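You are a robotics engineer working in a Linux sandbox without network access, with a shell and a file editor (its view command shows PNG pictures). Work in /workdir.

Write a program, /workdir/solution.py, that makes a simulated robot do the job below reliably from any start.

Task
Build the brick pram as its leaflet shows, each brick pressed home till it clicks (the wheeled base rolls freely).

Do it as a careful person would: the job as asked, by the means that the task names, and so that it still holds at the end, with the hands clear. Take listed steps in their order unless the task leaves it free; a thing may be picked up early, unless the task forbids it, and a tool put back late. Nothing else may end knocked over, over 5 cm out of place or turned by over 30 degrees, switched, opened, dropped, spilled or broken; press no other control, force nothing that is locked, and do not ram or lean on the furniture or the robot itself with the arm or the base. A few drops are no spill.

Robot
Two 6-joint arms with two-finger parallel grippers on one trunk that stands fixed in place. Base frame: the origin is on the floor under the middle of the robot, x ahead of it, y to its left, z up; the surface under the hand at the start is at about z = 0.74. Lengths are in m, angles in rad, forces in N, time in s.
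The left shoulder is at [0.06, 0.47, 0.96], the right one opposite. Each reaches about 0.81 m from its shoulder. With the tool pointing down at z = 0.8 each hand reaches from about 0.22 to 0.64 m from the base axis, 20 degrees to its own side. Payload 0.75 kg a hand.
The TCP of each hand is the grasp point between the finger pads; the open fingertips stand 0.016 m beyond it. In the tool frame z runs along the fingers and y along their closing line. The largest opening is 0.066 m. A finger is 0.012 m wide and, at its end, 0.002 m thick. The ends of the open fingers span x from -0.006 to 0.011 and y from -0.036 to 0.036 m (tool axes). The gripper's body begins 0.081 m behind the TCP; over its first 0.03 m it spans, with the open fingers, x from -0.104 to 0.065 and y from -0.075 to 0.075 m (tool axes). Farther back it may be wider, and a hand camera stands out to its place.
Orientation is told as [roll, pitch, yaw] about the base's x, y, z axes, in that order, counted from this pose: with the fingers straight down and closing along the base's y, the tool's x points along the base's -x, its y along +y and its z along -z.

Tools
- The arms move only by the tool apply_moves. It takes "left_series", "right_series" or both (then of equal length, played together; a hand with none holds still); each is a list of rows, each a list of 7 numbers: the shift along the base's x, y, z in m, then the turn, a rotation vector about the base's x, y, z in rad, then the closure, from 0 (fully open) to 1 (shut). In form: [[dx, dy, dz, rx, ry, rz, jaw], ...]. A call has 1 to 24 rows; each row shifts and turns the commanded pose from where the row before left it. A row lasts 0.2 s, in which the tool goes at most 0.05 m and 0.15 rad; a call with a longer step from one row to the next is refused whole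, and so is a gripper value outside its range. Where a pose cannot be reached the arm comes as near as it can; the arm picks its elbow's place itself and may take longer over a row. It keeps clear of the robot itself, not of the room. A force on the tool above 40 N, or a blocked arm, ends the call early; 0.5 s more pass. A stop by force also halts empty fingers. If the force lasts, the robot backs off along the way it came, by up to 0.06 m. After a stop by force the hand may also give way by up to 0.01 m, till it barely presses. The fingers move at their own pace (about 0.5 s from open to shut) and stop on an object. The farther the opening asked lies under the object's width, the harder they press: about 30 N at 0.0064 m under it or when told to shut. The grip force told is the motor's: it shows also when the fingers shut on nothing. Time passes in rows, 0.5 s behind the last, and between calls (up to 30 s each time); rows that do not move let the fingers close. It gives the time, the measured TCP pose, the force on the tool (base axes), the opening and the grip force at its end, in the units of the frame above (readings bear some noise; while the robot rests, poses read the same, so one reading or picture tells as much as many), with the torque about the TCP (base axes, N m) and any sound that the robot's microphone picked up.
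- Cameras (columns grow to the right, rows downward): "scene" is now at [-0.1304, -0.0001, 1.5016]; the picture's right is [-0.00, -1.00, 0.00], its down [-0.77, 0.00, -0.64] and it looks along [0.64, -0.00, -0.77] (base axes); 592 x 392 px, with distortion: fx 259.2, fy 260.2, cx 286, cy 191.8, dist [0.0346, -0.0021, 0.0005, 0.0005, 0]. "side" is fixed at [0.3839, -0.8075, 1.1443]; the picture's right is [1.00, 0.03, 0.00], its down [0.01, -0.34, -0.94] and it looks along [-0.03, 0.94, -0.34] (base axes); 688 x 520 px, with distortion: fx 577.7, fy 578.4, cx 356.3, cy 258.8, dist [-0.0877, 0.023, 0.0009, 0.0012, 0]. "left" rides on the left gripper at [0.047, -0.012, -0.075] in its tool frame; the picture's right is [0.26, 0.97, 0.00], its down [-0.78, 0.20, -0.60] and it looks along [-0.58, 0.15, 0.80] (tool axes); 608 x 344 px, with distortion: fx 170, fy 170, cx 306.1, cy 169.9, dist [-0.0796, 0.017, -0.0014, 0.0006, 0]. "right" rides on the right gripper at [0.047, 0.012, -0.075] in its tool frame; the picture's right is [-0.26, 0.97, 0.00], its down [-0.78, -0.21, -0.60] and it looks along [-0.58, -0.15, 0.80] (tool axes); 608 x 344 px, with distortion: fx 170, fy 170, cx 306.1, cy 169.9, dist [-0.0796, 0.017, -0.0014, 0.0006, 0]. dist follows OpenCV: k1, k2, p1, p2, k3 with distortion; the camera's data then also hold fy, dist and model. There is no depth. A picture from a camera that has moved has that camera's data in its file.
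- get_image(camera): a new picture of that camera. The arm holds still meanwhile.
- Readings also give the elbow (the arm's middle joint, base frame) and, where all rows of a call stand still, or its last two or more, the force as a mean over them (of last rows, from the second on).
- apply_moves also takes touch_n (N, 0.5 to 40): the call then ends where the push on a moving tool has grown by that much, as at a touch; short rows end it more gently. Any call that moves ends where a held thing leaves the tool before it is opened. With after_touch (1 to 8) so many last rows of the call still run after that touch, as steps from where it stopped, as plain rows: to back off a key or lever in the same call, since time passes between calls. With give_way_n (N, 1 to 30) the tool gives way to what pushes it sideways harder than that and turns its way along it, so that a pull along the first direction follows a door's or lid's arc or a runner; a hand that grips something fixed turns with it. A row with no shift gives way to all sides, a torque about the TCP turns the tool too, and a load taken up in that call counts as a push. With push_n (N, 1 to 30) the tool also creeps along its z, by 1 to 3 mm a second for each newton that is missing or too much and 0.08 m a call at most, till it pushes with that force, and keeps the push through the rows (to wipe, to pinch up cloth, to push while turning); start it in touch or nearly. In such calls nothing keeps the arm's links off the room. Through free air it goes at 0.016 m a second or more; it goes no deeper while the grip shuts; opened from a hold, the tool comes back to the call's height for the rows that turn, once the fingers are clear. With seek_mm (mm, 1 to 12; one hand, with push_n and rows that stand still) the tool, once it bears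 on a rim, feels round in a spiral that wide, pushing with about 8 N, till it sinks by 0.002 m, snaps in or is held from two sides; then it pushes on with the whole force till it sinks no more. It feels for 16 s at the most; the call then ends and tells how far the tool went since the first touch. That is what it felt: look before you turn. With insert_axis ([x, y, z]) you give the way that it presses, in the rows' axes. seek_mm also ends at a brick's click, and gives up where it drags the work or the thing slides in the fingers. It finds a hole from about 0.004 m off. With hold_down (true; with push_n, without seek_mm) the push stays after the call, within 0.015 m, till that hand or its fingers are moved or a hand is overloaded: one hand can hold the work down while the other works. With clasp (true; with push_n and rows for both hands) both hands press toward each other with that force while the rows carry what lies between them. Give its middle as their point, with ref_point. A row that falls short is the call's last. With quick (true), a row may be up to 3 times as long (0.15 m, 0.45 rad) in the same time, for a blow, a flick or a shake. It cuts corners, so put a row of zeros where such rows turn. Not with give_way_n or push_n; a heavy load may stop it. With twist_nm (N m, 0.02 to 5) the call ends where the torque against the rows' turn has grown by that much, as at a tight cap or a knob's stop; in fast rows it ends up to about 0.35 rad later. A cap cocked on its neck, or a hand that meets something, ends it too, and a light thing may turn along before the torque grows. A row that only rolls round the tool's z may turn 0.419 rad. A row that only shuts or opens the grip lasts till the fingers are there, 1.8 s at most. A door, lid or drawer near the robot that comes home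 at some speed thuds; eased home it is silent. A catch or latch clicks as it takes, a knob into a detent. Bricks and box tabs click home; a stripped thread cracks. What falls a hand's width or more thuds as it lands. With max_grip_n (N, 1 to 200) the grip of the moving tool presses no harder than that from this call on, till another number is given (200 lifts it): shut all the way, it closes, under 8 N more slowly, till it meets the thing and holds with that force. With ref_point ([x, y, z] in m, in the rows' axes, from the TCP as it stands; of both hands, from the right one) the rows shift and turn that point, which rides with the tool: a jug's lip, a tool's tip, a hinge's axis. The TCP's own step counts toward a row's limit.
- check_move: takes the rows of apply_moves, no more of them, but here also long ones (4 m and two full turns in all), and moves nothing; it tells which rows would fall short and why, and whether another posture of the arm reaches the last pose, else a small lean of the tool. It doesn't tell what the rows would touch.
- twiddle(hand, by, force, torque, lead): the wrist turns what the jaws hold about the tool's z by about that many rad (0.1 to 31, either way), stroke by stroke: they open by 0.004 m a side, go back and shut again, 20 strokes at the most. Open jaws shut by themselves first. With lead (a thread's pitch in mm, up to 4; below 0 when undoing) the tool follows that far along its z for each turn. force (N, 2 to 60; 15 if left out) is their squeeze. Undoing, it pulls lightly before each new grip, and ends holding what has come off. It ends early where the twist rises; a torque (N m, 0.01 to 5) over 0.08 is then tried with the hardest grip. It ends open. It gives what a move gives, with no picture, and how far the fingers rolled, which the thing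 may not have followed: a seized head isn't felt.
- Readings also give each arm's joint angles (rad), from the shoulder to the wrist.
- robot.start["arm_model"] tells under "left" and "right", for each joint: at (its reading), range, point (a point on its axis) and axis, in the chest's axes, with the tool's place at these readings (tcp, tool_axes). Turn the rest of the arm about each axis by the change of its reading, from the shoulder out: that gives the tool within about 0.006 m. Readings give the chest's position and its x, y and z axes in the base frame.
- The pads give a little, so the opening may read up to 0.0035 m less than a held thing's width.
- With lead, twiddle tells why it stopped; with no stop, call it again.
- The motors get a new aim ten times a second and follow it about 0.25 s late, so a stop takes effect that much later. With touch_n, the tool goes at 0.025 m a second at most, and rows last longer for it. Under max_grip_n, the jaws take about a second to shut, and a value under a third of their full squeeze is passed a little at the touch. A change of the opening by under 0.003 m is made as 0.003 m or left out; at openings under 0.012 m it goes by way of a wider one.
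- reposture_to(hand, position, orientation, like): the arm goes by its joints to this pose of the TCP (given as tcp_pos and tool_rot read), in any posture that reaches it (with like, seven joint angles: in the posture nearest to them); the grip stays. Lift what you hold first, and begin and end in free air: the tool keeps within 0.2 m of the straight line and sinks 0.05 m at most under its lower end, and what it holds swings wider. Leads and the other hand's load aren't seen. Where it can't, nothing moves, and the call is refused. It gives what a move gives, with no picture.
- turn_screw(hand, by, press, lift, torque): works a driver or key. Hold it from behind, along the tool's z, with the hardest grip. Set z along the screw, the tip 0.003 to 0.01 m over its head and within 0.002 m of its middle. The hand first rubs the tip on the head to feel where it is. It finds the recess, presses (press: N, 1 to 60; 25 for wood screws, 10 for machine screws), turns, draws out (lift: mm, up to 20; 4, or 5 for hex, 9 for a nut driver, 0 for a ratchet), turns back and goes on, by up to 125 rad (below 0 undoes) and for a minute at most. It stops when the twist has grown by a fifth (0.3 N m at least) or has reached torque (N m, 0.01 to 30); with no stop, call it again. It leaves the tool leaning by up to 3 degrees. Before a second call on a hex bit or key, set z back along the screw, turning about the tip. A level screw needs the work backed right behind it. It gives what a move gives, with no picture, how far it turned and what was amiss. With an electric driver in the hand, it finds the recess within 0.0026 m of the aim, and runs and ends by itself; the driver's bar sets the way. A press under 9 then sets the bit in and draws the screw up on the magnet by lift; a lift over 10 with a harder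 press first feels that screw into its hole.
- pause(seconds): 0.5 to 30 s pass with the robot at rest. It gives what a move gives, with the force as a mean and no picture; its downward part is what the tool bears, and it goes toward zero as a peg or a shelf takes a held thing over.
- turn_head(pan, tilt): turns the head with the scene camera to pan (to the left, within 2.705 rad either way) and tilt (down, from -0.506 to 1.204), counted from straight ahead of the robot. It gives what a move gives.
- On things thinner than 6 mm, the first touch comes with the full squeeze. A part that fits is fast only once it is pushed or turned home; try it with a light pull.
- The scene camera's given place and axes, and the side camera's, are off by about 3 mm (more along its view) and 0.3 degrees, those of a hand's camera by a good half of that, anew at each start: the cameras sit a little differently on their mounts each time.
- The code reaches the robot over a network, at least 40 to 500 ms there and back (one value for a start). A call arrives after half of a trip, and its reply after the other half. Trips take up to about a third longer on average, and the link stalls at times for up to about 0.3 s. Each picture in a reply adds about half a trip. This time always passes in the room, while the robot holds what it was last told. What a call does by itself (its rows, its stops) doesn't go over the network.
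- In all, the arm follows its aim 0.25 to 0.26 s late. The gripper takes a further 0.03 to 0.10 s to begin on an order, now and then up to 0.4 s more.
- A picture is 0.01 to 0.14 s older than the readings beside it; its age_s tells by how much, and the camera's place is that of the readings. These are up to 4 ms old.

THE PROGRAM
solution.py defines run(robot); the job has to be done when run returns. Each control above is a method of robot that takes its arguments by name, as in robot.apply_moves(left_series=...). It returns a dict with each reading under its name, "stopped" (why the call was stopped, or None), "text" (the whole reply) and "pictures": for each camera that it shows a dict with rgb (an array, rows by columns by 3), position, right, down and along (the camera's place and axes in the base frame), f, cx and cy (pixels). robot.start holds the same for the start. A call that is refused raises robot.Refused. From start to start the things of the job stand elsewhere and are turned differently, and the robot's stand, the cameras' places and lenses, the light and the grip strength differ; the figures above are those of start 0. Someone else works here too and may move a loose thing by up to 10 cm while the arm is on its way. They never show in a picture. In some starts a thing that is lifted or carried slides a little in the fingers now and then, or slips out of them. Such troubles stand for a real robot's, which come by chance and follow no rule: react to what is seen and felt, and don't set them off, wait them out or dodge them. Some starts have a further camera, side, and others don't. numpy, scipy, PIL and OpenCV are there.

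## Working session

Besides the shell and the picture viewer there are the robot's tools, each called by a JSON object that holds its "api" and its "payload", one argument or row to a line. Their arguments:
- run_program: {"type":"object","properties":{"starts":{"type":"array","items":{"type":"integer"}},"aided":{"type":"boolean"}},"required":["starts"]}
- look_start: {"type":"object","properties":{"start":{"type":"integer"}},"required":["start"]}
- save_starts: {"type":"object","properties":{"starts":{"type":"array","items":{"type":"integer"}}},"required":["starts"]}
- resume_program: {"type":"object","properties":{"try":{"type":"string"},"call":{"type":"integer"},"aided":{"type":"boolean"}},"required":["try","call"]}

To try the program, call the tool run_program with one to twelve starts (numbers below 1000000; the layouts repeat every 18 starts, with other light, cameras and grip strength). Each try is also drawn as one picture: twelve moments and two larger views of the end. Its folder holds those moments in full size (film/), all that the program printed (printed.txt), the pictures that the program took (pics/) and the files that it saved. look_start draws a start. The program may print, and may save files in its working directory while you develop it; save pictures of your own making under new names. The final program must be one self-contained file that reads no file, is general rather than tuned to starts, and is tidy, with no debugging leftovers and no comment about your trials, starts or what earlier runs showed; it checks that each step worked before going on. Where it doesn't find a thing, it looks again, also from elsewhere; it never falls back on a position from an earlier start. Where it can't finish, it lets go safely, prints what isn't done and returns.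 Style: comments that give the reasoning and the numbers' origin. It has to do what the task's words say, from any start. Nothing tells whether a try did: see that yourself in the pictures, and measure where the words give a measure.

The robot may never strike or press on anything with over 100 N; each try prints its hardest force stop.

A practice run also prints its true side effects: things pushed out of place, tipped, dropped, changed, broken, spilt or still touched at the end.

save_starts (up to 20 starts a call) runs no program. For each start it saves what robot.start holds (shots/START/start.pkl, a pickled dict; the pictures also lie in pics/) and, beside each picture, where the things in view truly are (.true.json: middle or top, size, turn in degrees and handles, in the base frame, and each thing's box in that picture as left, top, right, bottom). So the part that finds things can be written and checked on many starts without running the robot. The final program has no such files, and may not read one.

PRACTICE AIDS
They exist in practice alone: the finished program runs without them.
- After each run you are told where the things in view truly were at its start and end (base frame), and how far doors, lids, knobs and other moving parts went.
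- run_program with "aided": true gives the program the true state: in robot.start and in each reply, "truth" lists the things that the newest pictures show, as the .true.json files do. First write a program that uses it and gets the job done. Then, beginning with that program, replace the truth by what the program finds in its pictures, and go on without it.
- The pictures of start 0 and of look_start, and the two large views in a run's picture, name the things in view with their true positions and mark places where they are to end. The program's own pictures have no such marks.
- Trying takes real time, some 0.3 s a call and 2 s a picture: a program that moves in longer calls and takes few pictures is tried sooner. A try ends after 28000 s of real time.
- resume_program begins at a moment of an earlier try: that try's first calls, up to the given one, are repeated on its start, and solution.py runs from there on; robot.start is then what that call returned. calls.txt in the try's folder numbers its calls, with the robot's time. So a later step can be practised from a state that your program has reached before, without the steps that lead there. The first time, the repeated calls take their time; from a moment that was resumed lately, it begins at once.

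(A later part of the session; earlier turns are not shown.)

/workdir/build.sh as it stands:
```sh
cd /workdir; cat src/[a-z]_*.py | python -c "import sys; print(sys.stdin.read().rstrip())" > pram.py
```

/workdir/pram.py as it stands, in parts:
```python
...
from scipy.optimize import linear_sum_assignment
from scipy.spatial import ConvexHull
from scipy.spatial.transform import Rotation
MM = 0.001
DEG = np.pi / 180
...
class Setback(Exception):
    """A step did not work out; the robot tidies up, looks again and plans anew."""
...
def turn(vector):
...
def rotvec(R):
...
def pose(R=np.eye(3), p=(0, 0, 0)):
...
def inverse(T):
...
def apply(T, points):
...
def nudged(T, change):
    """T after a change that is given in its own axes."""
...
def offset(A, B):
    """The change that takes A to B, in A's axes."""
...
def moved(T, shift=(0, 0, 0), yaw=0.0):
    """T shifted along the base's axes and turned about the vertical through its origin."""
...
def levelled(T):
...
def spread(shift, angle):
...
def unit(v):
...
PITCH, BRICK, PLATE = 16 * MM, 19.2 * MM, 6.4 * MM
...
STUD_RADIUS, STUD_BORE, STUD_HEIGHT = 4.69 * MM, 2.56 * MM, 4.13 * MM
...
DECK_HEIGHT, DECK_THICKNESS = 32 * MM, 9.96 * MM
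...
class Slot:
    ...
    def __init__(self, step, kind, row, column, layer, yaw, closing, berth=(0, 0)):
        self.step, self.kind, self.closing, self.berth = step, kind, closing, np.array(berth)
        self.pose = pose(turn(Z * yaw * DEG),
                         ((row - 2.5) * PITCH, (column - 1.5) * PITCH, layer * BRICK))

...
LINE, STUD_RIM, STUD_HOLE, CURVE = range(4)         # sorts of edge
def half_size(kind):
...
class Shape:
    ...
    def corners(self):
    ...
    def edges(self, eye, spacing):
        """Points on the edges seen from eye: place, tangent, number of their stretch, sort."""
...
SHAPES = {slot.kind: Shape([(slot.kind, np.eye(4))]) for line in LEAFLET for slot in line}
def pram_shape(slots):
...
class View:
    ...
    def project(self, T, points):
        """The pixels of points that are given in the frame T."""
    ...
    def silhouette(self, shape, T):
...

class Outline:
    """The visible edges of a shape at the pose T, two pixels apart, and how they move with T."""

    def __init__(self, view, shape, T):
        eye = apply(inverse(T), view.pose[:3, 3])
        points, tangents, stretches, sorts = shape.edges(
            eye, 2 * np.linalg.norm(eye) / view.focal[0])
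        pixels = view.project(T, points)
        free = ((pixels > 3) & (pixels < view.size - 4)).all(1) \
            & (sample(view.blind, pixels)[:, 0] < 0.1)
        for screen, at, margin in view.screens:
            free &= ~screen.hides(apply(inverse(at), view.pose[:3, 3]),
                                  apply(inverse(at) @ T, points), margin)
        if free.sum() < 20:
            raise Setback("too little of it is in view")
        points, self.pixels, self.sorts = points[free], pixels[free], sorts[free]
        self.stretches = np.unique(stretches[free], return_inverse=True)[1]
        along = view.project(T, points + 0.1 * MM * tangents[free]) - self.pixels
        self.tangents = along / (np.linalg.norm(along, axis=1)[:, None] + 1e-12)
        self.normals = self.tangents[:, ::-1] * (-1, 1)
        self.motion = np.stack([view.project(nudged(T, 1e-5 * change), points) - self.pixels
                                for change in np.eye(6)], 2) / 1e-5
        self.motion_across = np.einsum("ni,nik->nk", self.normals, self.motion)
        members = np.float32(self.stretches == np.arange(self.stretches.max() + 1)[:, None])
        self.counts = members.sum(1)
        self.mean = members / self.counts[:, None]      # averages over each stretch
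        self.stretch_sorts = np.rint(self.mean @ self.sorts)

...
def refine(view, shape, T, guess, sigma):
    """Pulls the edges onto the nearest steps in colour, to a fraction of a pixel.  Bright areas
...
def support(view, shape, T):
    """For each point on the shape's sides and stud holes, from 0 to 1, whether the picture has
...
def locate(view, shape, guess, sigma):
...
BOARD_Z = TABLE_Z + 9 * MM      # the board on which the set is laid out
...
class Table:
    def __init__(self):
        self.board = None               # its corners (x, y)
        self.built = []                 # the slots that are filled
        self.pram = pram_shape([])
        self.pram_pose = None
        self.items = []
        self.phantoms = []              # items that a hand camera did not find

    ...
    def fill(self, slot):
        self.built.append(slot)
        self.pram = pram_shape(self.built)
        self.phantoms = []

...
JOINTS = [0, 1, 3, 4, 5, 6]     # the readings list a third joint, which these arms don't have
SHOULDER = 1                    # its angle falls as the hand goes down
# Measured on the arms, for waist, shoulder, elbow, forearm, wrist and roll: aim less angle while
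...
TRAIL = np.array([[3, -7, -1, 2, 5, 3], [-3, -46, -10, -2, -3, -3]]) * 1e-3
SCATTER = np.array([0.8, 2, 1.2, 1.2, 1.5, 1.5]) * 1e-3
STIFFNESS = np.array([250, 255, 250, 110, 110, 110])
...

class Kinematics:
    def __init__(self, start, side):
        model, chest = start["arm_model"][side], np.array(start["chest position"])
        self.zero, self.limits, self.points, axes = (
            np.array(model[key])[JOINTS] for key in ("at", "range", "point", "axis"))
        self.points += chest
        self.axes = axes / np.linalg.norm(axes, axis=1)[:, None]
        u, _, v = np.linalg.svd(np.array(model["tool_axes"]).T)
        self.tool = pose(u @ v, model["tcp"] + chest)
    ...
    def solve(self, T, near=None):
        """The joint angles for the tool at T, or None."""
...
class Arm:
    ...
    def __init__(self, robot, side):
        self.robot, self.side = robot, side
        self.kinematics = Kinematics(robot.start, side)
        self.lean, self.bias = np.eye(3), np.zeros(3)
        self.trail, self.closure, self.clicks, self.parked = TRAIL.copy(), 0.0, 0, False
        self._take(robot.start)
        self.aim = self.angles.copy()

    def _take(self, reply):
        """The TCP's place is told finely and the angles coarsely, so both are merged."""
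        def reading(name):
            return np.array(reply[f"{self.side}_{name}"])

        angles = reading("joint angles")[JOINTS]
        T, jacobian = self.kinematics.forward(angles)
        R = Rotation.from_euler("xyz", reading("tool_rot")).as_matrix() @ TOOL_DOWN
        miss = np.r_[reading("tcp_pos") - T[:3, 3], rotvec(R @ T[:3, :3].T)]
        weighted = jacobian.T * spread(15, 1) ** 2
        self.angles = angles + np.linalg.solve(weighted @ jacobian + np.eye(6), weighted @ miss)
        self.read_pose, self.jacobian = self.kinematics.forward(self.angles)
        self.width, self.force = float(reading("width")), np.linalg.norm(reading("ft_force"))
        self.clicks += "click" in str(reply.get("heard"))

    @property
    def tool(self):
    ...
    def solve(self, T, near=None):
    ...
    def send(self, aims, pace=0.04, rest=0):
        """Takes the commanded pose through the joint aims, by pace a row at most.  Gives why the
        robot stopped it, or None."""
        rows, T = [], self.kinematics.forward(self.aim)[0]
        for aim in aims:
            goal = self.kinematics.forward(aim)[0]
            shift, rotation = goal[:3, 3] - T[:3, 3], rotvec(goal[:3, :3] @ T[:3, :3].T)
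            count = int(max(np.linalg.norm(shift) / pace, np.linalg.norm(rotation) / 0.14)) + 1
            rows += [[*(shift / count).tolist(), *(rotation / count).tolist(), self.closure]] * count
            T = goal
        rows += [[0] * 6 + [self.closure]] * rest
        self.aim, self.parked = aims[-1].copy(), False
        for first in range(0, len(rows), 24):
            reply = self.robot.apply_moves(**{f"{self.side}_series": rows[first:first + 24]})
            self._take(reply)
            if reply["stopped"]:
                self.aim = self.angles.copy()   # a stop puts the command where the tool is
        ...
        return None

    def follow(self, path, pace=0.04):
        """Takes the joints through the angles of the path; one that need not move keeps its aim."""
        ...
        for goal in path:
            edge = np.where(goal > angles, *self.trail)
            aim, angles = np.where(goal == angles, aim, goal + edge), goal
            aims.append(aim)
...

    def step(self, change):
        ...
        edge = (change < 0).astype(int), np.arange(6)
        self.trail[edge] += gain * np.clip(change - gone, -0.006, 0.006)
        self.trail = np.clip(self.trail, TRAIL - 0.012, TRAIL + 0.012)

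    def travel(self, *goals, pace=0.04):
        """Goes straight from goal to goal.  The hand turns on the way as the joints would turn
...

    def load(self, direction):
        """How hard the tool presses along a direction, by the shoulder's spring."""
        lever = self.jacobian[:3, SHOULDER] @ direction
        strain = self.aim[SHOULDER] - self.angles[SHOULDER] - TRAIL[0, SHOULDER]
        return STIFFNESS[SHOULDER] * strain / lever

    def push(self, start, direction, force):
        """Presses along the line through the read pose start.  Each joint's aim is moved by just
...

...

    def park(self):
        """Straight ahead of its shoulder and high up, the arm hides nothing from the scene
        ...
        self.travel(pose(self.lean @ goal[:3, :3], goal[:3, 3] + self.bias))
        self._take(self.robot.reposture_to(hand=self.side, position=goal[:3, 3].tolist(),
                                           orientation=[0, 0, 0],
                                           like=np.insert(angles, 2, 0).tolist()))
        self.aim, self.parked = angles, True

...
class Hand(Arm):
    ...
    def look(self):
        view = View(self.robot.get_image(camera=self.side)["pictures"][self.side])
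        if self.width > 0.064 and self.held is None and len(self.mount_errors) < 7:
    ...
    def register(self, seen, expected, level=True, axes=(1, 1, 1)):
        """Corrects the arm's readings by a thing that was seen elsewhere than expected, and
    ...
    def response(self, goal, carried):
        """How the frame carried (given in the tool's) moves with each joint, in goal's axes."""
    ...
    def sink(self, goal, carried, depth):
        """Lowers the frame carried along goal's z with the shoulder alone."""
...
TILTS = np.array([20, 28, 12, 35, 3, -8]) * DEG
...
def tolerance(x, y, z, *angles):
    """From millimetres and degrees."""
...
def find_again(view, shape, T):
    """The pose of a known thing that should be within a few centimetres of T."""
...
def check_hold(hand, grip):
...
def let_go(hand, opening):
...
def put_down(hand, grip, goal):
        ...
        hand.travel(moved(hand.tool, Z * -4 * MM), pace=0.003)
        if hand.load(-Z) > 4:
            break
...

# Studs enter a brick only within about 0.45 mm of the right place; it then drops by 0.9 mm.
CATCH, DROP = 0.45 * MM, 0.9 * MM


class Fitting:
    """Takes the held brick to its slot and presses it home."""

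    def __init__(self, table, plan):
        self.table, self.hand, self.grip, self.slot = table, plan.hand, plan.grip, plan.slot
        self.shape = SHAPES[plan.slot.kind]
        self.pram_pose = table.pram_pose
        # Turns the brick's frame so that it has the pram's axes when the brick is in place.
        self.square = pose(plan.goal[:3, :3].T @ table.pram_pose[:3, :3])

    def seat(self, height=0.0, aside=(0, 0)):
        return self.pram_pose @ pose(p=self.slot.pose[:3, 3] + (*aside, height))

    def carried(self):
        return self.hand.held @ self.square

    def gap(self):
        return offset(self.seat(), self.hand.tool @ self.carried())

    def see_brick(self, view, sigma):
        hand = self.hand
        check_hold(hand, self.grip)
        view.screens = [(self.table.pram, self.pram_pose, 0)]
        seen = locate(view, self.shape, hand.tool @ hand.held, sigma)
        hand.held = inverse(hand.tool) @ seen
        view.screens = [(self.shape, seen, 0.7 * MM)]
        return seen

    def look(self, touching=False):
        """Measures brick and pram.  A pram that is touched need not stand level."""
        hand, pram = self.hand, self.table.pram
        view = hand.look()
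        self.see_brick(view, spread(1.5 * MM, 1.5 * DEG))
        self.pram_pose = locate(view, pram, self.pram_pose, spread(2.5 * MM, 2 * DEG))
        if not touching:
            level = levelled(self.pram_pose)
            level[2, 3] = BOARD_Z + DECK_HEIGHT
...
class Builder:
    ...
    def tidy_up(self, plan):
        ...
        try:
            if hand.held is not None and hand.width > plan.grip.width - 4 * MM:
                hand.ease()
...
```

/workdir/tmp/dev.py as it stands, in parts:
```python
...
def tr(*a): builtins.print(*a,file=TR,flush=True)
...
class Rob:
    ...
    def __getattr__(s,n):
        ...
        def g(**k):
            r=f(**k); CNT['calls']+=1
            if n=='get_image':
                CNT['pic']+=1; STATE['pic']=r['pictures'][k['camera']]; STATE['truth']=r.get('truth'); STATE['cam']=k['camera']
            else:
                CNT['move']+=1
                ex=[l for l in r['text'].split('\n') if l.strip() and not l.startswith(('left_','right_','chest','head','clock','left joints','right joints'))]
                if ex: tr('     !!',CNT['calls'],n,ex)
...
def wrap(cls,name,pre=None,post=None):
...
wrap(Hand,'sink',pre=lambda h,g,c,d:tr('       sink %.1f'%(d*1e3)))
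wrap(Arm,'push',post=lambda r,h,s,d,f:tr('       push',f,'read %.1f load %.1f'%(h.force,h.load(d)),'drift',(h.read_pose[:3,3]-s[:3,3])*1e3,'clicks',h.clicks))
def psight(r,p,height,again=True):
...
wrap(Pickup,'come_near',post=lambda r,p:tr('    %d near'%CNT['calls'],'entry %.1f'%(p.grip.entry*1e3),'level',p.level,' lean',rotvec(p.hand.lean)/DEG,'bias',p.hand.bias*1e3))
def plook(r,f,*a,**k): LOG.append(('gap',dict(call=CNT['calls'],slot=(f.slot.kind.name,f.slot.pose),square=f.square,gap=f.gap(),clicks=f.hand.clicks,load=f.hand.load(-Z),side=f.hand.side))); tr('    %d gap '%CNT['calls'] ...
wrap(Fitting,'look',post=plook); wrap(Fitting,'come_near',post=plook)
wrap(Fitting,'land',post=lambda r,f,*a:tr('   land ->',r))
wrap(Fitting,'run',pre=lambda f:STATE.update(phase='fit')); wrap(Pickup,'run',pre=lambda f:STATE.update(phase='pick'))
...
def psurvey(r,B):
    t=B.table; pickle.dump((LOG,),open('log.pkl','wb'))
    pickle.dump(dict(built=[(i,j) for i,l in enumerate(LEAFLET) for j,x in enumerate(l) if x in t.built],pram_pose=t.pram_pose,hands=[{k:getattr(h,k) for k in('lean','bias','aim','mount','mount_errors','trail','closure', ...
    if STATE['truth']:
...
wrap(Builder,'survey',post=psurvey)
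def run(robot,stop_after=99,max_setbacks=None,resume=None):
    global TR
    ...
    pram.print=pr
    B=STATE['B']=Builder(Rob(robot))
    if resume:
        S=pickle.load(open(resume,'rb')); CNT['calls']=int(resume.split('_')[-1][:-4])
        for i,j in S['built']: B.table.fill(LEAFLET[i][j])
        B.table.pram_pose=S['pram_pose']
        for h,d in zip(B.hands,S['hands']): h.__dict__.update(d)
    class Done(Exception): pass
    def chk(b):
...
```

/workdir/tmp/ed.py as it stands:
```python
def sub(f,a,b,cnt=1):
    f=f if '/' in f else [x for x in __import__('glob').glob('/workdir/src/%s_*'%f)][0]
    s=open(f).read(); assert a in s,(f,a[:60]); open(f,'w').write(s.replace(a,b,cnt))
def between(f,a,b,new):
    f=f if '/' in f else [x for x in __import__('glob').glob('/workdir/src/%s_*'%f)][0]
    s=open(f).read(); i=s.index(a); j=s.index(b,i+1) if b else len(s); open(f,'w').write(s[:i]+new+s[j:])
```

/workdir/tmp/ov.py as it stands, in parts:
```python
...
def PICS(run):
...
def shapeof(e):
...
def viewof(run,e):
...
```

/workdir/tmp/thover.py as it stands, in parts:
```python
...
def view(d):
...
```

View /workdir/tmp/a.png

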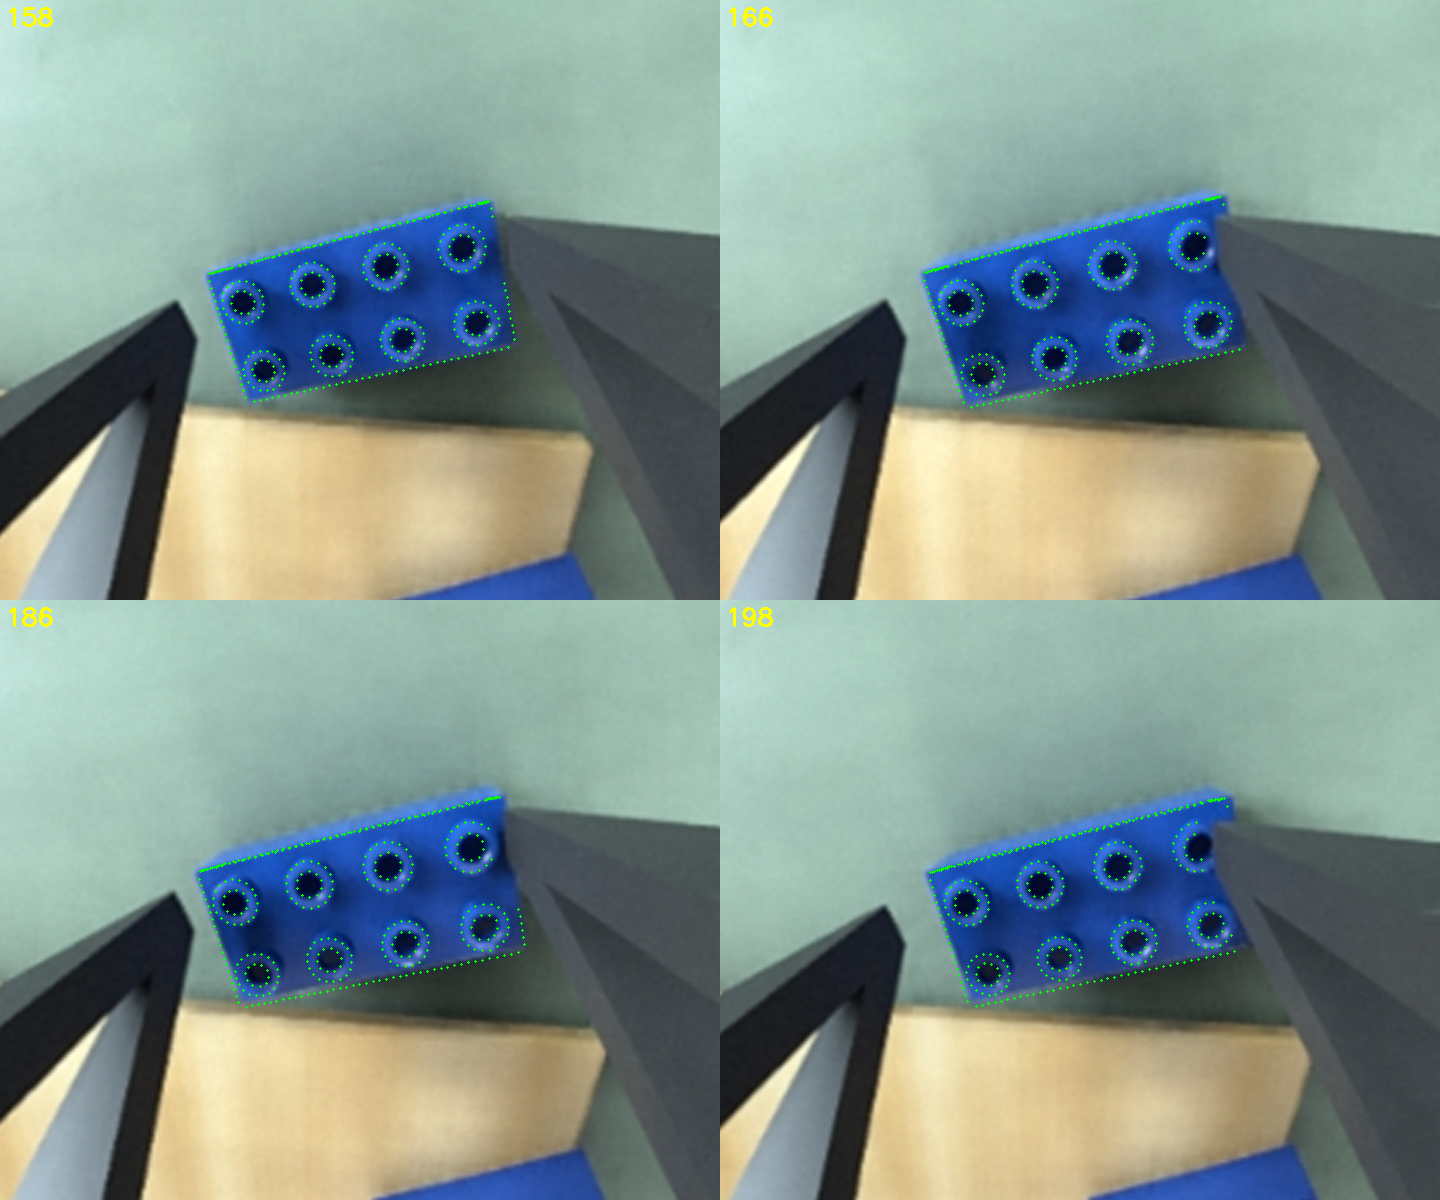

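```bash
cd /workdir && cat tmp/ov.py; cat > tmp/refit.py <<'E'
import sys; sys.path.insert(0,'/workdir'); sys.path.insert(0,'/workdir/tmp')
from ov import *
E
```

```text
"""overlay of logged locate results: ov.py RUN call [call...]"""
import sys,pickle,json,glob,cv2,numpy as np
sys.path.insert(0,'/workdir')
from pram import *
import pram
KINDS={k.name:k for k in list(SHAPES)}
def loadpic(run,call,cam):
    # pics are numbered by call (+offset)
    m=PICS(run)
    f=m[call]
    d=json.load(open(f[:-4]+'.json')) if glob.glob(f[:-4]+'.json') else json.load(open(run+'/pics/000_%s.json'%cam))
    d['rgb']=cv2.imread(f)[...,::-1].copy()
    return d
_P={}
def PICS(run):
    if run not in _P:
        F=[f for f in sorted(glob.glob(run+'/pics/*.png'),key=lambda f:int(f.split('/')[-1].split('_')[0])) if '/000_' not in f]
        C=[int(l.split()[0]) for l in open(run+'/calls.txt') if 'get_image' in l]
        _P[run]=dict(zip(C[len(C)-len(F):],F))
    return _P[run]
def shapeof(e):
    if e['key']=='pram': return Shape([(BASE,np.eye(4))]+[(KINDS[n],p) for n,p in e['built']])
    if e['key']=='fingers': return finger_outline(e['width'])
    return SHAPES[KINDS[e['key']]]
def viewof(run,e):
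    v=View(loadpic(run,e['call'],e['cam'])); v.pose=e['vpose']
    if e['key']!='fingers':
        for side in (-1,1):
            wedge=np.vstack([finger_section(e['width'],side,h) for h in (0,62*MM)])
            for c in (wedge,finger_knuckle(e['width'],side)): fill_hull(v.blind,v.project(e['tool'],c),1)
        v.blind=grown(v.blind,3)
    v.screens=[(shapeof(dict(e,key=k)),b,c) for k,b,c in e['screens']]
    return v
def draw(run,es,S=4,box=None):
    v=viewof(run,es[0]); im=cv2.resize(v.image[...,::-1].astype(np.uint8),None,fx=S,fy=S,interpolation=cv2.INTER_CUBIC); P=[]
    for e,col in zip(es,[(0,255,0),(0,0,255),(255,0,255),(0,255,255)]*9):
        if e['key']=='fingers': continue
        v=viewof(run,e); o=Outline(v,shapeof(e),e['T']); P.append(o.pixels)
        for p in o.pixels: cv2.circle(im,tuple(np.rint((p+0.5)*S-0.5).astype(int)),1,col,-1)
    P=np.vstack(P); c=(P.min(0)+P.max(0))/2; w,h=box or (240,200)
    M=np.float32([[1,0,-int((c[0]-w/2)*S)],[0,1,-int((c[1]-h/2)*S)]])
    im=cv2.warpAffine(im,M,(w*S,h*S)); cv2.putText(im,str(es[0]['call']),(5,25),0,0.8,(0,255,255),2)
    return im
if __name__=='__main__':
    run=sys.argv[1] if sys.argv[1]!='-' else sorted(glob.glob('runs/*'))[-1]
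    run=glob.glob(run if '/' in run else 'runs/%s*'%run)[0]
    LOG=pickle.load(open(run+'/log.pkl','rb'))[0]
    calls=list(map(int,sys.argv[2:])); S=4 if len(calls)<=2 else 3
    ims=[draw(run,[e for k,e in LOG if k=='loc' and e['call']==c],S) for c in calls]
    if len(ims)>1 and len(ims)%2: ims.append(ims[0]*0)
    cv2.imwrite('tmp/a.png',ims[0] if len(ims)==1 else np.vstack([np.hstack(ims[i:i+2]) for i in range(0,len(ims),2)]))
```

```bash
cd /workdir && cat > tmp/refit.py <<'E'
import sys; sys.path.insert(0,'/workdir'); sys.path.insert(0,'/workdir/tmp')
from ov import *
np.set_printoptions(precision=2,suppress=True,linewidth=200)
def f6(d): return ' '.join('%6.2f'%x for x in np.r_[d[:3]*1e3,d[3:]/DEG])
run=sys.argv[1]; LOG=pickle.load(open(run+'/log.pkl','rb'))[0]
for c in map(int,sys.argv[2:]):
    e=[e for k,e in LOG if k=='loc' and e['call']==c and e['key'] not in('fingers','pram')][0]
    v=viewof(run,e); sh=shapeof(e)
    print(c,'eye',apply(inverse(e['T']),v.pose[:3,3])*1e3)
    for a in (-6,-3,0,3,6):
        top=pose(p=Z*0.0192)
        g=e['T']@top@pose(turn(Y*a*DEG))@inverse(top)
        T=locate(v,sh,g,spread(2.5*MM,2*DEG))
        T2=T
        for _ in range(4): T2=refine(v,sh,T2,T2,spread(5*MM,10*DEG))
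        print('  start',a,f6(offset(e['T'],T)),'sup %.2f'%support(v,sh,T).mean(),'| iterated',f6(offset(e['T'],T2)),'sup %.2f'%support(v,sh,T2).mean())
E
python3 tmp/refit.py runs/021_start4 158 186; python3 - <<'E'
import sys; sys.path.insert(0,'/workdir/tmp')
from ov import *
a=[cv2.resize(cv2.imread(PICS('runs/021_start4')[c])[110:230,200:380],None,fx=4,fy=4,interpolation=cv2.INTER_NEAREST) for c in (154,186)]
cv2.imwrite('tmp/a.png',np.hstack(a))
E
```

```text
158 eye [-15.88  14.53 130.96]
  start -6   0.71  -0.02  -0.05  -0.02  -1.90   0.11 sup 0.96 | iterated   0.01   0.01   0.00   0.03  -0.04   0.00 sup 0.97
  start -3   0.06   0.04   0.04   0.08  -0.20   0.02 sup 0.97 | iterated   0.01   0.01   0.00   0.04  -0.03   0.00 sup 0.97
  start 0   0.01   0.01   0.00   0.03  -0.03   0.01 sup 0.97 | iterated   0.01   0.01   0.00   0.03  -0.03   0.00 sup 0.97
  start 3  -0.07  -0.01  -0.02  -0.01   0.20  -0.00 sup 0.96 | iterated   0.01  -0.00   0.00   0.00  -0.03   0.01 sup 0.97
  start 6  -1.51   0.10   0.29   0.23   3.83  -0.06 sup 0.77 | iterated   0.01   0.01   0.00   0.04  -0.04   0.00 sup 0.97
186 eye [-17.09  13.71 123.5 ]
  start -6   0.33   0.02   0.20   0.05  -1.02   0.10 sup 0.82 | iterated  -2.96   0.67   0.72   1.52   7.44  -0.00 sup 0.87
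  start -3   0.09   0.02   0.07   0.07  -0.30   0.02 sup 0.88 | iterated   0.00   0.05  -0.00   0.15  -0.02   0.02 sup 0.88
  start 0   0.01   0.03   0.00   0.10  -0.02   0.01 sup 0.88 | iterated   0.00   0.06  -0.00   0.17  -0.01   0.02 sup 0.88
  start 3  -0.14   0.05  -0.02   0.13   0.41   0.02 sup 0.89 | iterated   0.01   0.05  -0.01   0.15  -0.01   0.02 sup 0.88
  start 6  -2.94   0.60   0.67   1.32   7.39  -0.02 sup 0.86 | iterated  -2.97   0.68   0.73   1.52   7.45  -0.00 sup 0.87
```

View /workdir/tmp/a.png

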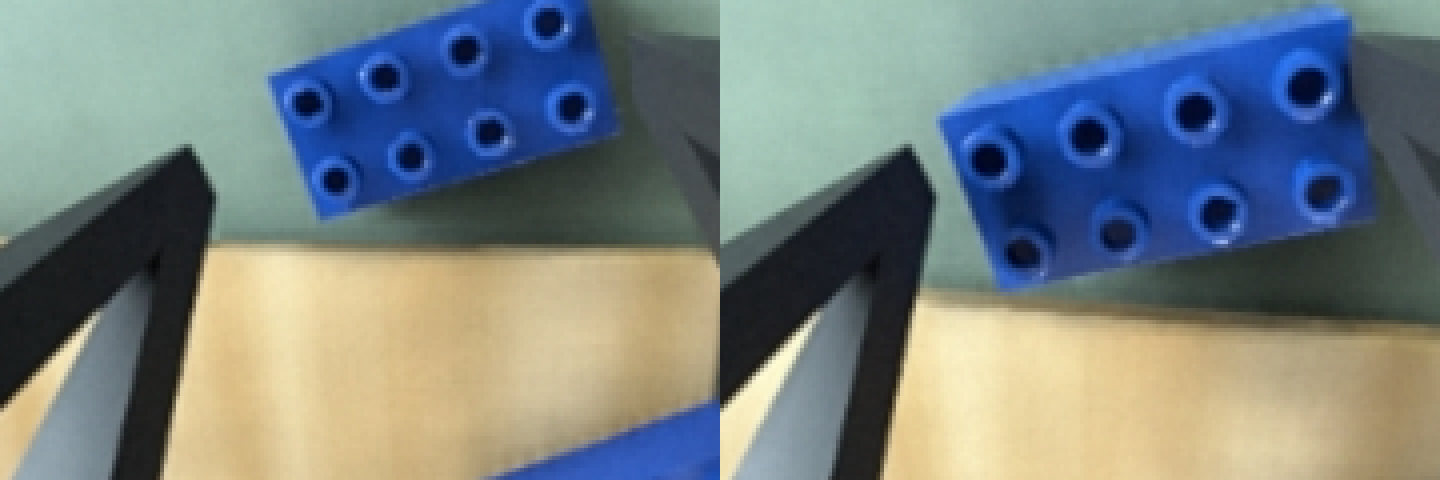

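```bash
cd /workdir
python3 - <<'E'
import sys; sys.path.insert(0,'tmp')
from ed import *
sub('a','from scipy.spatial import ConvexHull','from scipy.spatial import ConvexHull, KDTree')
between('c','        if free.sum() < 20:','        self.normals =','''        along = view.project(T, points + 0.1 * MM * tangents) - pixels
        along /= np.linalg.norm(along, axis=1)[:, None] + 1e-12
        # The two edges of a face that is seen nearly edge-on would both cling to one step in the
        # picture and hold the pose there, so both are left out.
        lines = np.flatnonzero(sorts == LINE)
        i, j = lines[KDTree(pixels[lines]).query_pairs(CROWD, output_type="ndarray")].T
        crowded = (np.abs((along[i] * along[j]).sum(1)) > 0.9) \\
            & (np.linalg.norm(np.cross(points[i] - points[j], tangents[i]), axis=1) > 2 * MM)
        free[i[crowded]] = free[j[crowded]] = False
        if free.sum() < 20:
            raise Setback("too little of it is in view")
        points, self.pixels, self.sorts = points[free], pixels[free], sorts[free]
        self.stretches = np.unique(stretches[free], return_inverse=True)[1]
        self.tangents = along[free]
''')
sub('c','class Outline:','CROWD=2.8\nclass Outline:')
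E
sh build.sh; python3 tmp/refit.py runs/021_start4 158 166 186
```

```text
158 eye [-15.88  14.53 130.96]
  start -6   0.71  -0.02  -0.05  -0.02  -1.90   0.11 sup 0.96 | iterated  -0.83   0.16   0.29   0.38   2.00  -0.01 sup 0.97
  start -3   0.06   0.04   0.05   0.10  -0.22   0.04 sup 0.98 | iterated  -0.82   0.16   0.28   0.37   1.97  -0.01 sup 0.97
  start 0  -0.47   0.09   0.15   0.22   1.11   0.01 sup 0.97 | iterated  -0.83   0.16   0.28   0.38   1.99  -0.01 sup 0.97
  start 3  -0.99   0.15   0.31   0.35   2.40  -0.02 sup 0.96 | iterated  -0.83   0.16   0.28   0.38   2.00  -0.01 sup 0.97
  start 6  -1.51   0.20   0.44   0.44   3.68  -0.03 sup 0.94 | iterated  -0.83   0.16   0.29   0.39   2.00  -0.01 sup 0.97
166 eye [-16.63   9.63 125.93]
  start -6   0.45   0.02   0.08   0.09  -1.27   0.18 sup 0.91 | iterated  -1.55   0.44   0.62   1.03   3.76   0.03 sup 0.96
  start -3  -0.24   0.14   0.11   0.39   0.55   0.15 sup 0.92 | iterated  -1.53   0.44   0.61   1.02   3.70   0.03 sup 0.96
  start 0  -0.82   0.22   0.25   0.53   2.01   0.06 sup 0.96 | iterated  -1.53   0.44   0.62   1.02   3.71   0.04 sup 0.96
  start 3  -1.36   0.31   0.46   0.69   3.33  -0.00 sup 0.96 | iterated  -1.55   0.44   0.62   1.02   3.75   0.03 sup 0.96
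  start 6  -2.12   0.34   0.63   0.69   5.31  -0.11 sup 0.82 | iterated  -1.54   0.45   0.62   1.03   3.74   0.03 sup 0.96
186 eye [-17.09  13.71 123.5 ]
  start -6   0.41   0.03   0.19   0.07  -1.21   0.14 sup 0.80 | iterated  -2.97   0.66   0.72   1.48   7.47  -0.02 sup 0.88
  start -3  -0.52   0.19   0.02   0.51   1.32   0.17 sup 0.85 | iterated  -2.97   0.67   0.74   1.51   7.47  -0.02 sup 0.88
  start 0  -1.61   0.45   0.22   1.10   4.04   0.15 sup 0.85 | iterated  -2.97   0.67   0.74   1.51   7.46  -0.01 sup 0.88
  start 3  -2.79   0.62   0.66   1.36   7.00  -0.02 sup 0.84 | iterated  -2.97   0.67   0.74   1.51   7.47  -0.02 sup 0.88
  start 6  -2.94   0.60   0.69   1.32   7.40  -0.03 sup 0.87 | iterated  -2.98   0.66   0.72   1.49   7.47  -0.02 sup 0.88
```

```bash
cd /workdir && cat > tmp/tclick.py <<'E'
"""refit brick and pram in clicked states; true gap is 0"""
import sys; sys.path.insert(0,'/workdir'); sys.path.insert(0,'/workdir/tmp')
from ov import *
import os
np.set_printoptions(precision=2,suppress=True,linewidth=200)
def f6(d): return ' '.join('%6.2f'%x for x in np.r_[d[:3]*1e3,d[3:]/DEG])
EXTRA={'runs/021_start0':[265,274],'runs/021_start1':[200,219]}
def cases(runs):
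    for run in runs:
        if not os.path.exists(run+'/log.pkl'): continue
        LOG=pickle.load(open(run+'/log.pkl','rb'))[0]; last={}
        for k,g in LOG:
            if k!='gap': continue
            new=g['clicks']>last.get(g['side'],0) and g['gap'][2]<0.002; last[g['side']]=g['clicks']
            if new or g['call'] in EXTRA.get(run,[]):
                es=[e for k,e in LOG if k=='loc' and e['call']==g['call'] and e['key']!='fingers']
                yield run,g,es[0],es[-1]
def refit(run,g,b,p,n=4):
    vb,vp=viewof(run,b),viewof(run,p); sb,sp=shapeof(b),shapeof(p); Tb,Tp=b['T'],p['T']
    for _ in range(n): Tb=pram.refine(vb,sb,Tb,Tb,spread(5*MM,6*DEG))
    for _ in range(2): Tp=pram.refine(vp,sp,Tp,Tp,spread(5*MM,6*DEG))
    return offset(Tp@pose(p=g['slot'][1][:3,3]),Tb@g['square']),apply(inverse(Tp@pose(p=g['slot'][1][:3,3])),vb.pose[:3,3])
if __name__=='__main__':
    runs=sorted(sum([glob.glob('runs/%s*'%a) for a in sys.argv[1:]],[]))
    for run,g,b,p in cases(runs):
        d,eye=refit(run,g,b,p)
        print(run[5:8],run[14:],'%4d %-10s'%(g['call'],g['slot'][0][:10]),g['side'][0],'eye %4d %4d'%tuple(eye[:2]*1e3),'|',f6(g['gap']),'|',f6(d))
E
python3 tmp/tclick.py 021
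```

```text
021 0   97 white 2x4  l eye   12  -11 |  -0.23  -0.24   0.77  -0.16   0.28   0.12 |  -0.20  -0.23   0.76  -0.16   0.25   0.11
021 0  265 blue 2x4   l eye    4   13 |  -0.40   0.03  -0.08  -0.13   1.04   0.09 |  -0.41   0.02  -0.09  -0.17   1.07   0.09
021 0  274 blue 2x4   l eye    4   13 |  -0.43  -0.17  -0.09  -0.43   1.20  -0.00 |  -0.52  -0.20  -0.26  -0.46   1.30   0.00
021 1  126 white 2x4  l eye   11   -9 |  -0.22  -0.08   0.45  -0.16   0.73   0.17 |  -0.15  -0.06   0.45  -0.10   0.60   0.15
021 1  200 blue 2x4   l eye   -1   10 |  -0.27  -0.10   0.36   0.44  -0.36  -0.04 |  -0.31  -0.14   0.33   0.33  -0.26  -0.05
021 1  219 blue 2x4   l eye   -1   10 |  -0.25  -0.06   0.53   0.48  -0.32  -0.09 |  -0.26  -0.07   0.44   0.48  -0.36  -0.08
021 2  301 white 2x4  l eye   13    0 |  -0.23  -0.05   0.47  -0.04   0.60   0.02 |  -0.18  -0.03   0.47   0.01   0.50   0.01
021 2  421 blue 2x4   l eye   24   14 |   0.39   0.07  -0.60   0.13  -0.28  -0.07 |   0.46   0.07  -0.54   0.12  -0.43  -0.06
021 4   70 white 2x4  l eye    8  -13 |  -0.27  -0.10   0.80   0.23   0.02   0.06 |  -0.21  -0.08   0.80   0.30  -0.13   0.05
021 4  143 blue 2x4   l eye    5   10 |  -0.68   0.13   0.18  -0.01   1.82   0.04 |  -0.72  -0.04   0.23  -0.49   1.97   0.06
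```

```bash
cd /workdir && python3 - <<'E'
import sys; sys.path.insert(0,'tmp')
from ed import *
sub('c','CROWD=2.8\nclass Outline:','class Outline:')
sub('c','query_pairs(CROWD,','query_pairs(2.8,')
# ---- arm
between('e','SHOULDER = 1 ','SCATTER =','''WAIST, SHOULDER, ELBOW = range(3)       # the shoulder's angle rises as the hand goes down
# Measured on the arms, for waist, shoulder, elbow, forearm, wrist and roll: aim less angle while
# the angle rises and while it falls, the scatter of a small step, and the stiffness in N m / rad.
TRAIL = np.array([[3, -5, 1, 2, 4, 3], [-3, -46, -10, -2, -3, -3]]) * 1e-3
''')
sub('e','''class Kinematics:''','''def band(angles):
    """TRAIL holds with the elbow at 1.35 rad; a folded arm weighs less on its shoulder."""
    return TRAIL + np.outer([0.0043, 0.0145], np.eye(6)[SHOULDER]) * (angles[ELBOW] - 1.35)


class Kinematics:''')
sub('e','''        self.trail, self.closure, self.clicks, self.parked = TRAIL.copy(), 0.0, 0, False
''','''        self.learnt = np.zeros((2, 6))      # what the bands' edges have turned out to differ by
        self.closure, self.clicks, self.parked = 0.0, 0, False
''')
sub('e','''        self.clicks += "click" in str(reply.get("heard"))
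''','''
    def call(self, name, **arguments):
        try:
            reply = getattr(self.robot, name)(**arguments)
        except self.robot.Refused as refusal:
            raise Setback(f"the robot refused: {refusal}") from None
        self.clicks += "click" in str(reply.get("heard"))
        return reply
''')
sub('e','''self.robot.apply_moves(**{f"{self.side}_series": rows[first:first + 24]})''','''self.call("apply_moves", **{f"{self.side}_series": rows[first:first + 24]})''')
sub('e','''            edge = np.where(goal > angles, *self.trail)
''','''            edge = np.where(goal > angles, *(band(goal) + self.learnt))
''')
sub('e','''        self.trail[edge] += gain * np.clip(change - gone, -0.006, 0.006)
        self.trail = np.clip(self.trail, TRAIL - 0.012, TRAIL + 0.012)
''','''        self.learnt[edge] += gain * np.clip(change - gone, -0.006, 0.006)
        self.learnt = np.clip(self.learnt, -0.007, 0.007)

    def urge(self, joint, amount):
        """Moves one joint's aim on, slowly, whether or not the joint can follow."""
        stopped = self.send([self.aim + amount * np.eye(6)[joint]], pace=0.001)
        if stopped:
            raise Setback(f"the {self.side} arm was stopped: {stopped}")
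''')
sub('e','''        strain = self.aim[SHOULDER] - self.angles[SHOULDER] - TRAIL[0, SHOULDER]
''','''        strain = (self.aim - self.angles - band(self.angles)[0])[SHOULDER]
''')
between('e','    def push(self','    def park(self','''    def slack_aim(self, shoulder_edge):
        """The aim that leaves the joints at ease, but for the shoulder, which is about to move."""
        edges = band(self.angles)
        return self.angles + np.where(np.arange(6) == SHOULDER, edges[shoulder_edge], edges.mean(0))

    def push(self, start, force, pace=0.003):
        """Presses down along the line through the read pose start.  Each joint's aim is moved by
        just what the force bends it, so that the tool does not wander sideways."""
        miss = np.r_[(start[:3, 3] - self.read_pose[:3, 3]) * (1, 1, 0),
                     rotvec(start[:3, :3] @ self.read_pose[:3, :3].T)]
        aim = self.slack_aim(0) + np.linalg.solve(self.jacobian, miss) \\
            - self.jacobian[2] * force / STIFFNESS
        return self.send([aim], pace, rest=3)       # a click is heard only during a call

    def ease(self):
        """Takes the load off without moving."""
        self.send([self.slack_aim(1) + 0.004 * np.eye(6)[SHOULDER]], pace=0.012)

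''')
sub('e','''    def load(self, direction):
        """How hard the tool presses along a direction, by the shoulder's spring."""
        lever = self.jacobian[:3, SHOULDER] @ direction
''','''    def load(self):
        """How hard the tool presses down, by the shoulder's spring."""
''')
sub('e','strain / lever','strain / -self.jacobian[2, SHOULDER]')
sub('e','''        self._take(self.robot.reposture_to(hand=self.side, position=goal[:3, 3].tolist(),
                                           orientation=[0, 0, 0],
                                           like=np.insert(angles, 2, 0).tolist()))
        self.aim, self.parked = angles, True''','''        self._take(self.call("reposture_to", hand=self.side, position=goal[:3, 3].tolist(),
                             orientation=[0, 0, 0], like=np.insert(angles, 2, 0).tolist()))
        self.aim, self.parked = angles, True
        self.learnt /= 2''')
sub('f','self.robot.get_image(camera=self.side)','self.call("get_image", camera=self.side)')
sub('h','hand.load(-Z) > 4','hand.load() > 4')
between('h','''# Studs enter a brick only''',None,'''# Studs enter a brick only within about 0.45 mm of the right place; it then drops by 0.9 mm.
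CATCH, DROP = 0.45 * MM, 0.9 * MM
# The camera's error in the brick's place along the pram is 0.4 mm or so, anew for each grip.
ERRORS = np.linspace(-1.5, 1.5, 61) * MM
LIKELIHOODS = np.exp(-0.5 * (ERRORS / (0.45 * MM)) ** 2)


def catches(error):
    """The chance that the studs catch a brick that is so far off."""
    return 0.8 * np.exp(-(error / CATCH) ** 4)


class Fitting:
    """Takes the held brick to its slot and presses it home."""

    def __init__(self, table, plan):
        self.table, self.hand, self.grip, self.slot = table, plan.hand, plan.grip, plan.slot
        self.shape = SHAPES[plan.slot.kind]
        self.pram_pose = table.pram_pose
        # Turns the brick's frame so that it has the pram's axes when the brick is in place.
        self.square = pose(plan.goal[:3, :3].T @ table.pram_pose[:3, :3])
        self.likelihoods = LIKELIHOODS.copy()
        self.clicks = plan.hand.clicks

    def seat(self, height=0.0, aside=(0, 0)):
        return self.pram_pose @ pose(p=self.slot.pose[:3, 3] + (*aside, height))

    def carried(self):
        return self.hand.held @ self.square

    def gap(self):
        return offset(self.seat(), self.hand.tool @ self.carried())

    def clicked(self):
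        return self.hand.clicks > self.clicks

    def see_brick(self, view, sigma):
        hand = self.hand
        check_hold(hand, self.grip)
        view.screens = [(self.table.pram, self.pram_pose, 0)]
        seen = locate(view, self.shape, hand.tool @ hand.held, sigma)
        hand.held = inverse(hand.tool) @ seen
        view.screens = [(self.shape, seen, 0.7 * MM)]
        return seen

    def look(self, touching=False):
        """Measures brick and pram.  A pram that is touched need not stand level."""
        hand, pram = self.hand, self.table.pram
        view = hand.look()
        self.see_brick(view, spread(1.5 * MM, 1.5 * DEG))
        self.pram_pose = locate(view, pram, self.pram_pose, spread(2.5 * MM, 2 * DEG))
        if support(view, pram, self.pram_pose).mean() < 0.6:
            self.pram_pose = find_again(view, pram, self.pram_pose)
        level = levelled(self.pram_pose)
        level[2, 3] = BOARD_Z + DECK_HEIGHT
        if not touching:
            self.pram_pose = hand.register(self.pram_pose, level, axes=Z)
        self.table.pram_pose = level

    def run(self):
        self.come_near()
        self.table.doubtful = self.slot     # from here on the brick may end up on the pram
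        self.come_down()
        for _ in range(12):
            if not self.line_up():
                continue
            self.table.touched = True
            self.touch()
            if self.slide() and self.press():
                return self.leave()
            if not self.lift():
                self.touch()
                self.press()
                return self.leave()
            self.table.touched = False
        raise Setback("the brick does not go onto its studs")

    def come_near(self):
        """Carries the brick low as far as it can, then over the pram, and finds that."""
        hand, pram = self.hand, self.table.pram
        self.see_brick(hand.look(), spread(2.6 * MM, 3 * DEG))
        height = max(pram.corners()[:, 2].max() - self.slot.pose[2, 3], 0) + 24 * MM
        over = self.seat(height) @ inverse(self.carried())
        away = (hand.tool[:3, 3] - over[:3, 3]) * (1, 1, 0)
        path = [moved(over, unit(away) * min(0.1, np.linalg.norm(away))), over]
        if np.linalg.norm(away) > 0.18:
            path.insert(0, moved(over, unit(away) * 0.16 + Z * (hand.tool[2, 3] - over[2, 3])))
        hand.travel(*path, pace=0.03)
        view = hand.look()
        seen = self.see_brick(view, spread(2.6 * MM, 3 * DEG))
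        view.blind = np.maximum(view.blind, view.silhouette(self.shape, seen))
        self.pram_pose = hand.register(find_again(view, pram, self.pram_pose), self.pram_pose)

    def come_down(self):
        """To just over the neighbours, then past them to just over the studs."""
        berth = self.slot.berth
        for height, aside, limit in ((BRICK + 10 * MM if berth.any() else 15 * MM, 3 * MM, 2),
                                     (9 * MM, 1.5 * MM, 2)):
            for _ in range(5):
                goal = self.seat(height, berth * aside)
                self.hand.travel(goal @ inverse(self.carried()), pace=0.008)
                self.look()
                miss = self.gap() - np.r_[berth * aside, height, 0, 0, 0]
                if (np.abs(miss) < tolerance(limit, limit, 3, 2, 2, 3)).all():
                    break
            else:
                raise Setback("the brick does not settle over its place")

    def side(self):
        """The side of its place on which the brick is set down, away from any neighbour."""
        return np.sign(self.slot.pose[1, 3]) or 1

    def waist(self):
        """How the brick moves over the pram as the waist turns."""
        return self.hand.response(self.seat(), self.carried())[:, WAIST]

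    def line_up(self):
        """Along x the brick has to be right before it touches, since the pram then rolls along
        with it; the aim is the place with the best chance after the tries so far."""
        ahead = ERRORS[np.argmax(catches(ERRORS[:, None] - ERRORS) @ self.likelihoods)]
        aside = np.array([ahead, self.side() * 1.3 * MM, STUD_HEIGHT, 0, 0, 0])
        aside[5] = aside[1] * self.waist()[5] / self.waist()[1]

        def sight(again):
            if again:
                self.look()
            return nudged(self.seat(), aside), self.carried()

        # A turn may put the outermost studs off by 0.2 mm sideways and by 0.35 mm in height.
        span = np.abs(self.slot.pose[:2, :2] @ (half_size(self.slot.kind)[:2] - 7.5 * MM))
        limits = tolerance(0.25, 0.55, 1.5, 1.2, 1.2, 30)
        limits[3:] = np.minimum(limits[3:], MM * np.r_[0.35 / span[::-1], 0.2 / span.max()])
        return self.hand.line_up(sight, 2.8 * MM, limits, 6)

    def touch(self):
        """Lowers the brick till it bears with about 3 N."""
        hand = self.hand
        hand.sink(self.seat(), self.carried(), max(0, self.gap()[2] - STUD_HEIGHT) + 2 * MM)
        for _ in range(6):
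            if hand.load() > 2.5:
                break
            hand.urge(SHOULDER, 0.003)
        self.look(touching=True)

    def slide(self):
        """Slides the brick across the studs, which the waist does at a constant height.  Gives
        whether it dropped in or stuck there."""
        hand, side, waist = self.hand, self.side(), self.waist()[1]
        first = self.gap()
        if catches(first[0] - ERRORS) @ self.likelihoods < 0.06 * self.likelihoods.sum():
            return False
        edge = band(hand.angles)[int(side * waist > 0), WAIST]
        slack = (hand.angles - hand.aim)[WAIST] + edge
        for _ in range(5):
            hand.urge(WAIST, slack - np.clip(self.gap()[1] + side * CATCH * 2, -0.002, 0.002) / waist)
            slack = 0
            self.look(touching=True)
            gap = self.gap()
            if abs(gap[1]) < 1.6 * CATCH and gap[2] < first[2] - DROP / 2:
                return True
            if side * gap[1] < -1.6 * CATCH:
                self.likelihoods *= 1 - catches((first[0] + gap[0]) / 2 - ERRORS)
                return False
        return abs(gap[1]) < 2 * CATCH

    def lift(self):
        """Raises the brick a little.  Gives whether it came free; if the studs have entered, the
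        pram comes along."""
        hand, start = self.hand, self.hand.tool[2, 3]
        hand.ease()
        for wanted in (2 * MM, 4 * MM, 6 * MM):
            for _ in range(6):
                if hand.tool[2, 3] < start + wanted:
                    hand.urge(SHOULDER, -0.004)
            self.look(touching=True)
            if self.gap()[2] > STUD_HEIGHT + 1.5 * MM:
                return True
        return False

    def press(self):
        """Presses harder step by step till the click, short of the robot's stop at 40 N.  A stud
        takes up to 4.5 N.  Gives whether the brick went down."""
        hand, start = self.hand, self.hand.read_pose
        for force in range(8, min(42, 14 + 5 * self.slot.studs), 4):
            if hand.push(start, force):
                raise Setback("the robot stopped the press")
            self.look(touching=True)
            if self.clicked() or hand.force > 33 or self.pram_pose[2, 2] < np.cos(3 * DEG):
                break
        return self.clicked() or self.gap()[2] < STUD_HEIGHT / 2

    def leave(self):
        hand, grip = self.hand, self.grip
        home = self.clicked() and self.gap()[2] < STUD_HEIGHT / 2
        # Beside a plate the fingertips stand between studs and have little room.
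        let_go(hand, grip.width + 3.5 * MM if self.slot.kind.height == PLATE else grip.opening)
        if not home:
            raise Setback("no click was heard")
        self.table.fill(self.slot)


''')
sub('b','''        self.step, self.kind, self.closing, self.berth = step, kind, closing, np.array(berth)
''','''        self.step, self.kind, self.closing, self.berth = step, kind, closing, np.array(berth)
        self.studs = kind.across * kind.along
''')
sub('d','''        self.phantoms = []              # items''','''        self.doubtful, self.touched = None, False
        self.phantoms = []              # items''')
sub('d','''        self.pram = pram_shape(self.built)
        self.phantoms = []''','''        self.pram = pram_shape(self.built)
        self.doubtful, self.touched, self.phantoms = None, False, []''')
sub('i','if hand.held is not None and hand.width > plan.grip.width - 4 * MM:','if hand.held is not None and hand.width > plan.grip.width - 4 * MM and not self.table.touched:')
# dev
sub('tmp/dev.py','''            if n=='get_image':
''','''            if n=='get_image':
                if r.get('heard') or r['text']!='taken': tr('     !!PIC',CNT['calls'],r['text'][:100])
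''')
sub('tmp/dev.py',"'head','clock',","'head','clock','stops so far',")
sub('tmp/dev.py',"""lambda r,h,s,d,f:tr('       push',f,'read %.1f load %.1f'%(h.force,h.load(d)),'drift',(h.read_pose[:3,3]-s[:3,3])*1e3,'clicks',h.clicks))""","""lambda r,h,s,f,**k:tr('       push',f,'read %.1f'%h.force,'drift %.1f %.1f %.1f'%tuple((h.read_pose[:3,3]-s[:3,3])*1e3)))
wrap(Arm,'urge',post=lambda r,h,j,a:tr('       urge',j,'%.1f'%(a*1e3)))""")
sub('tmp/dev.py','f.hand.load(-Z)','f.hand.load()',9)
sub('tmp/dev.py',"wrap(Fitting,'land',post=lambda r,f,*a:tr('   land ->',r))","for _n in ('line_up','slide','lift','press'): wrap(Fitting,_n,post=lambda r,f,_n=_n:tr('   ',_n,'->',r))")
sub('tmp/dev.py',"'trail',","'learnt',")
sub('tmp/dev.py','''    B=STATE['B']=Builder(Rob(robot))
    if resume:''','''    B=STATE['B']=Builder(Rob(robot))
    if tilts:
        rnd=np.random.default_rng(int(abs(robot.start['left_tcp_pos'][0])*1e4))
        def retilt(p):
            t=list(pram.TILTS); x=rnd.choice(tilts)*DEG; t.sort(key=lambda a:abs(a-x)); pram.TILTS[:]=t
        wrap(Planner,'next_plan',pre=retilt)
    if resume:''')
sub('tmp/dev.py','resume=None):','resume=None,tilts=None):')
E
sh build.sh; cat > solution.py <<'E'
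import sys; sys.path.insert(0,'/workdir/tmp')
import dev
def run(robot): dev.run(robot,stop_after=14,max_setbacks=2,tilts=[20,12,3])
E
python3 -c "import sys; sys.path.insert(0,'tmp'); import dev"
```

```text
(no output)
```

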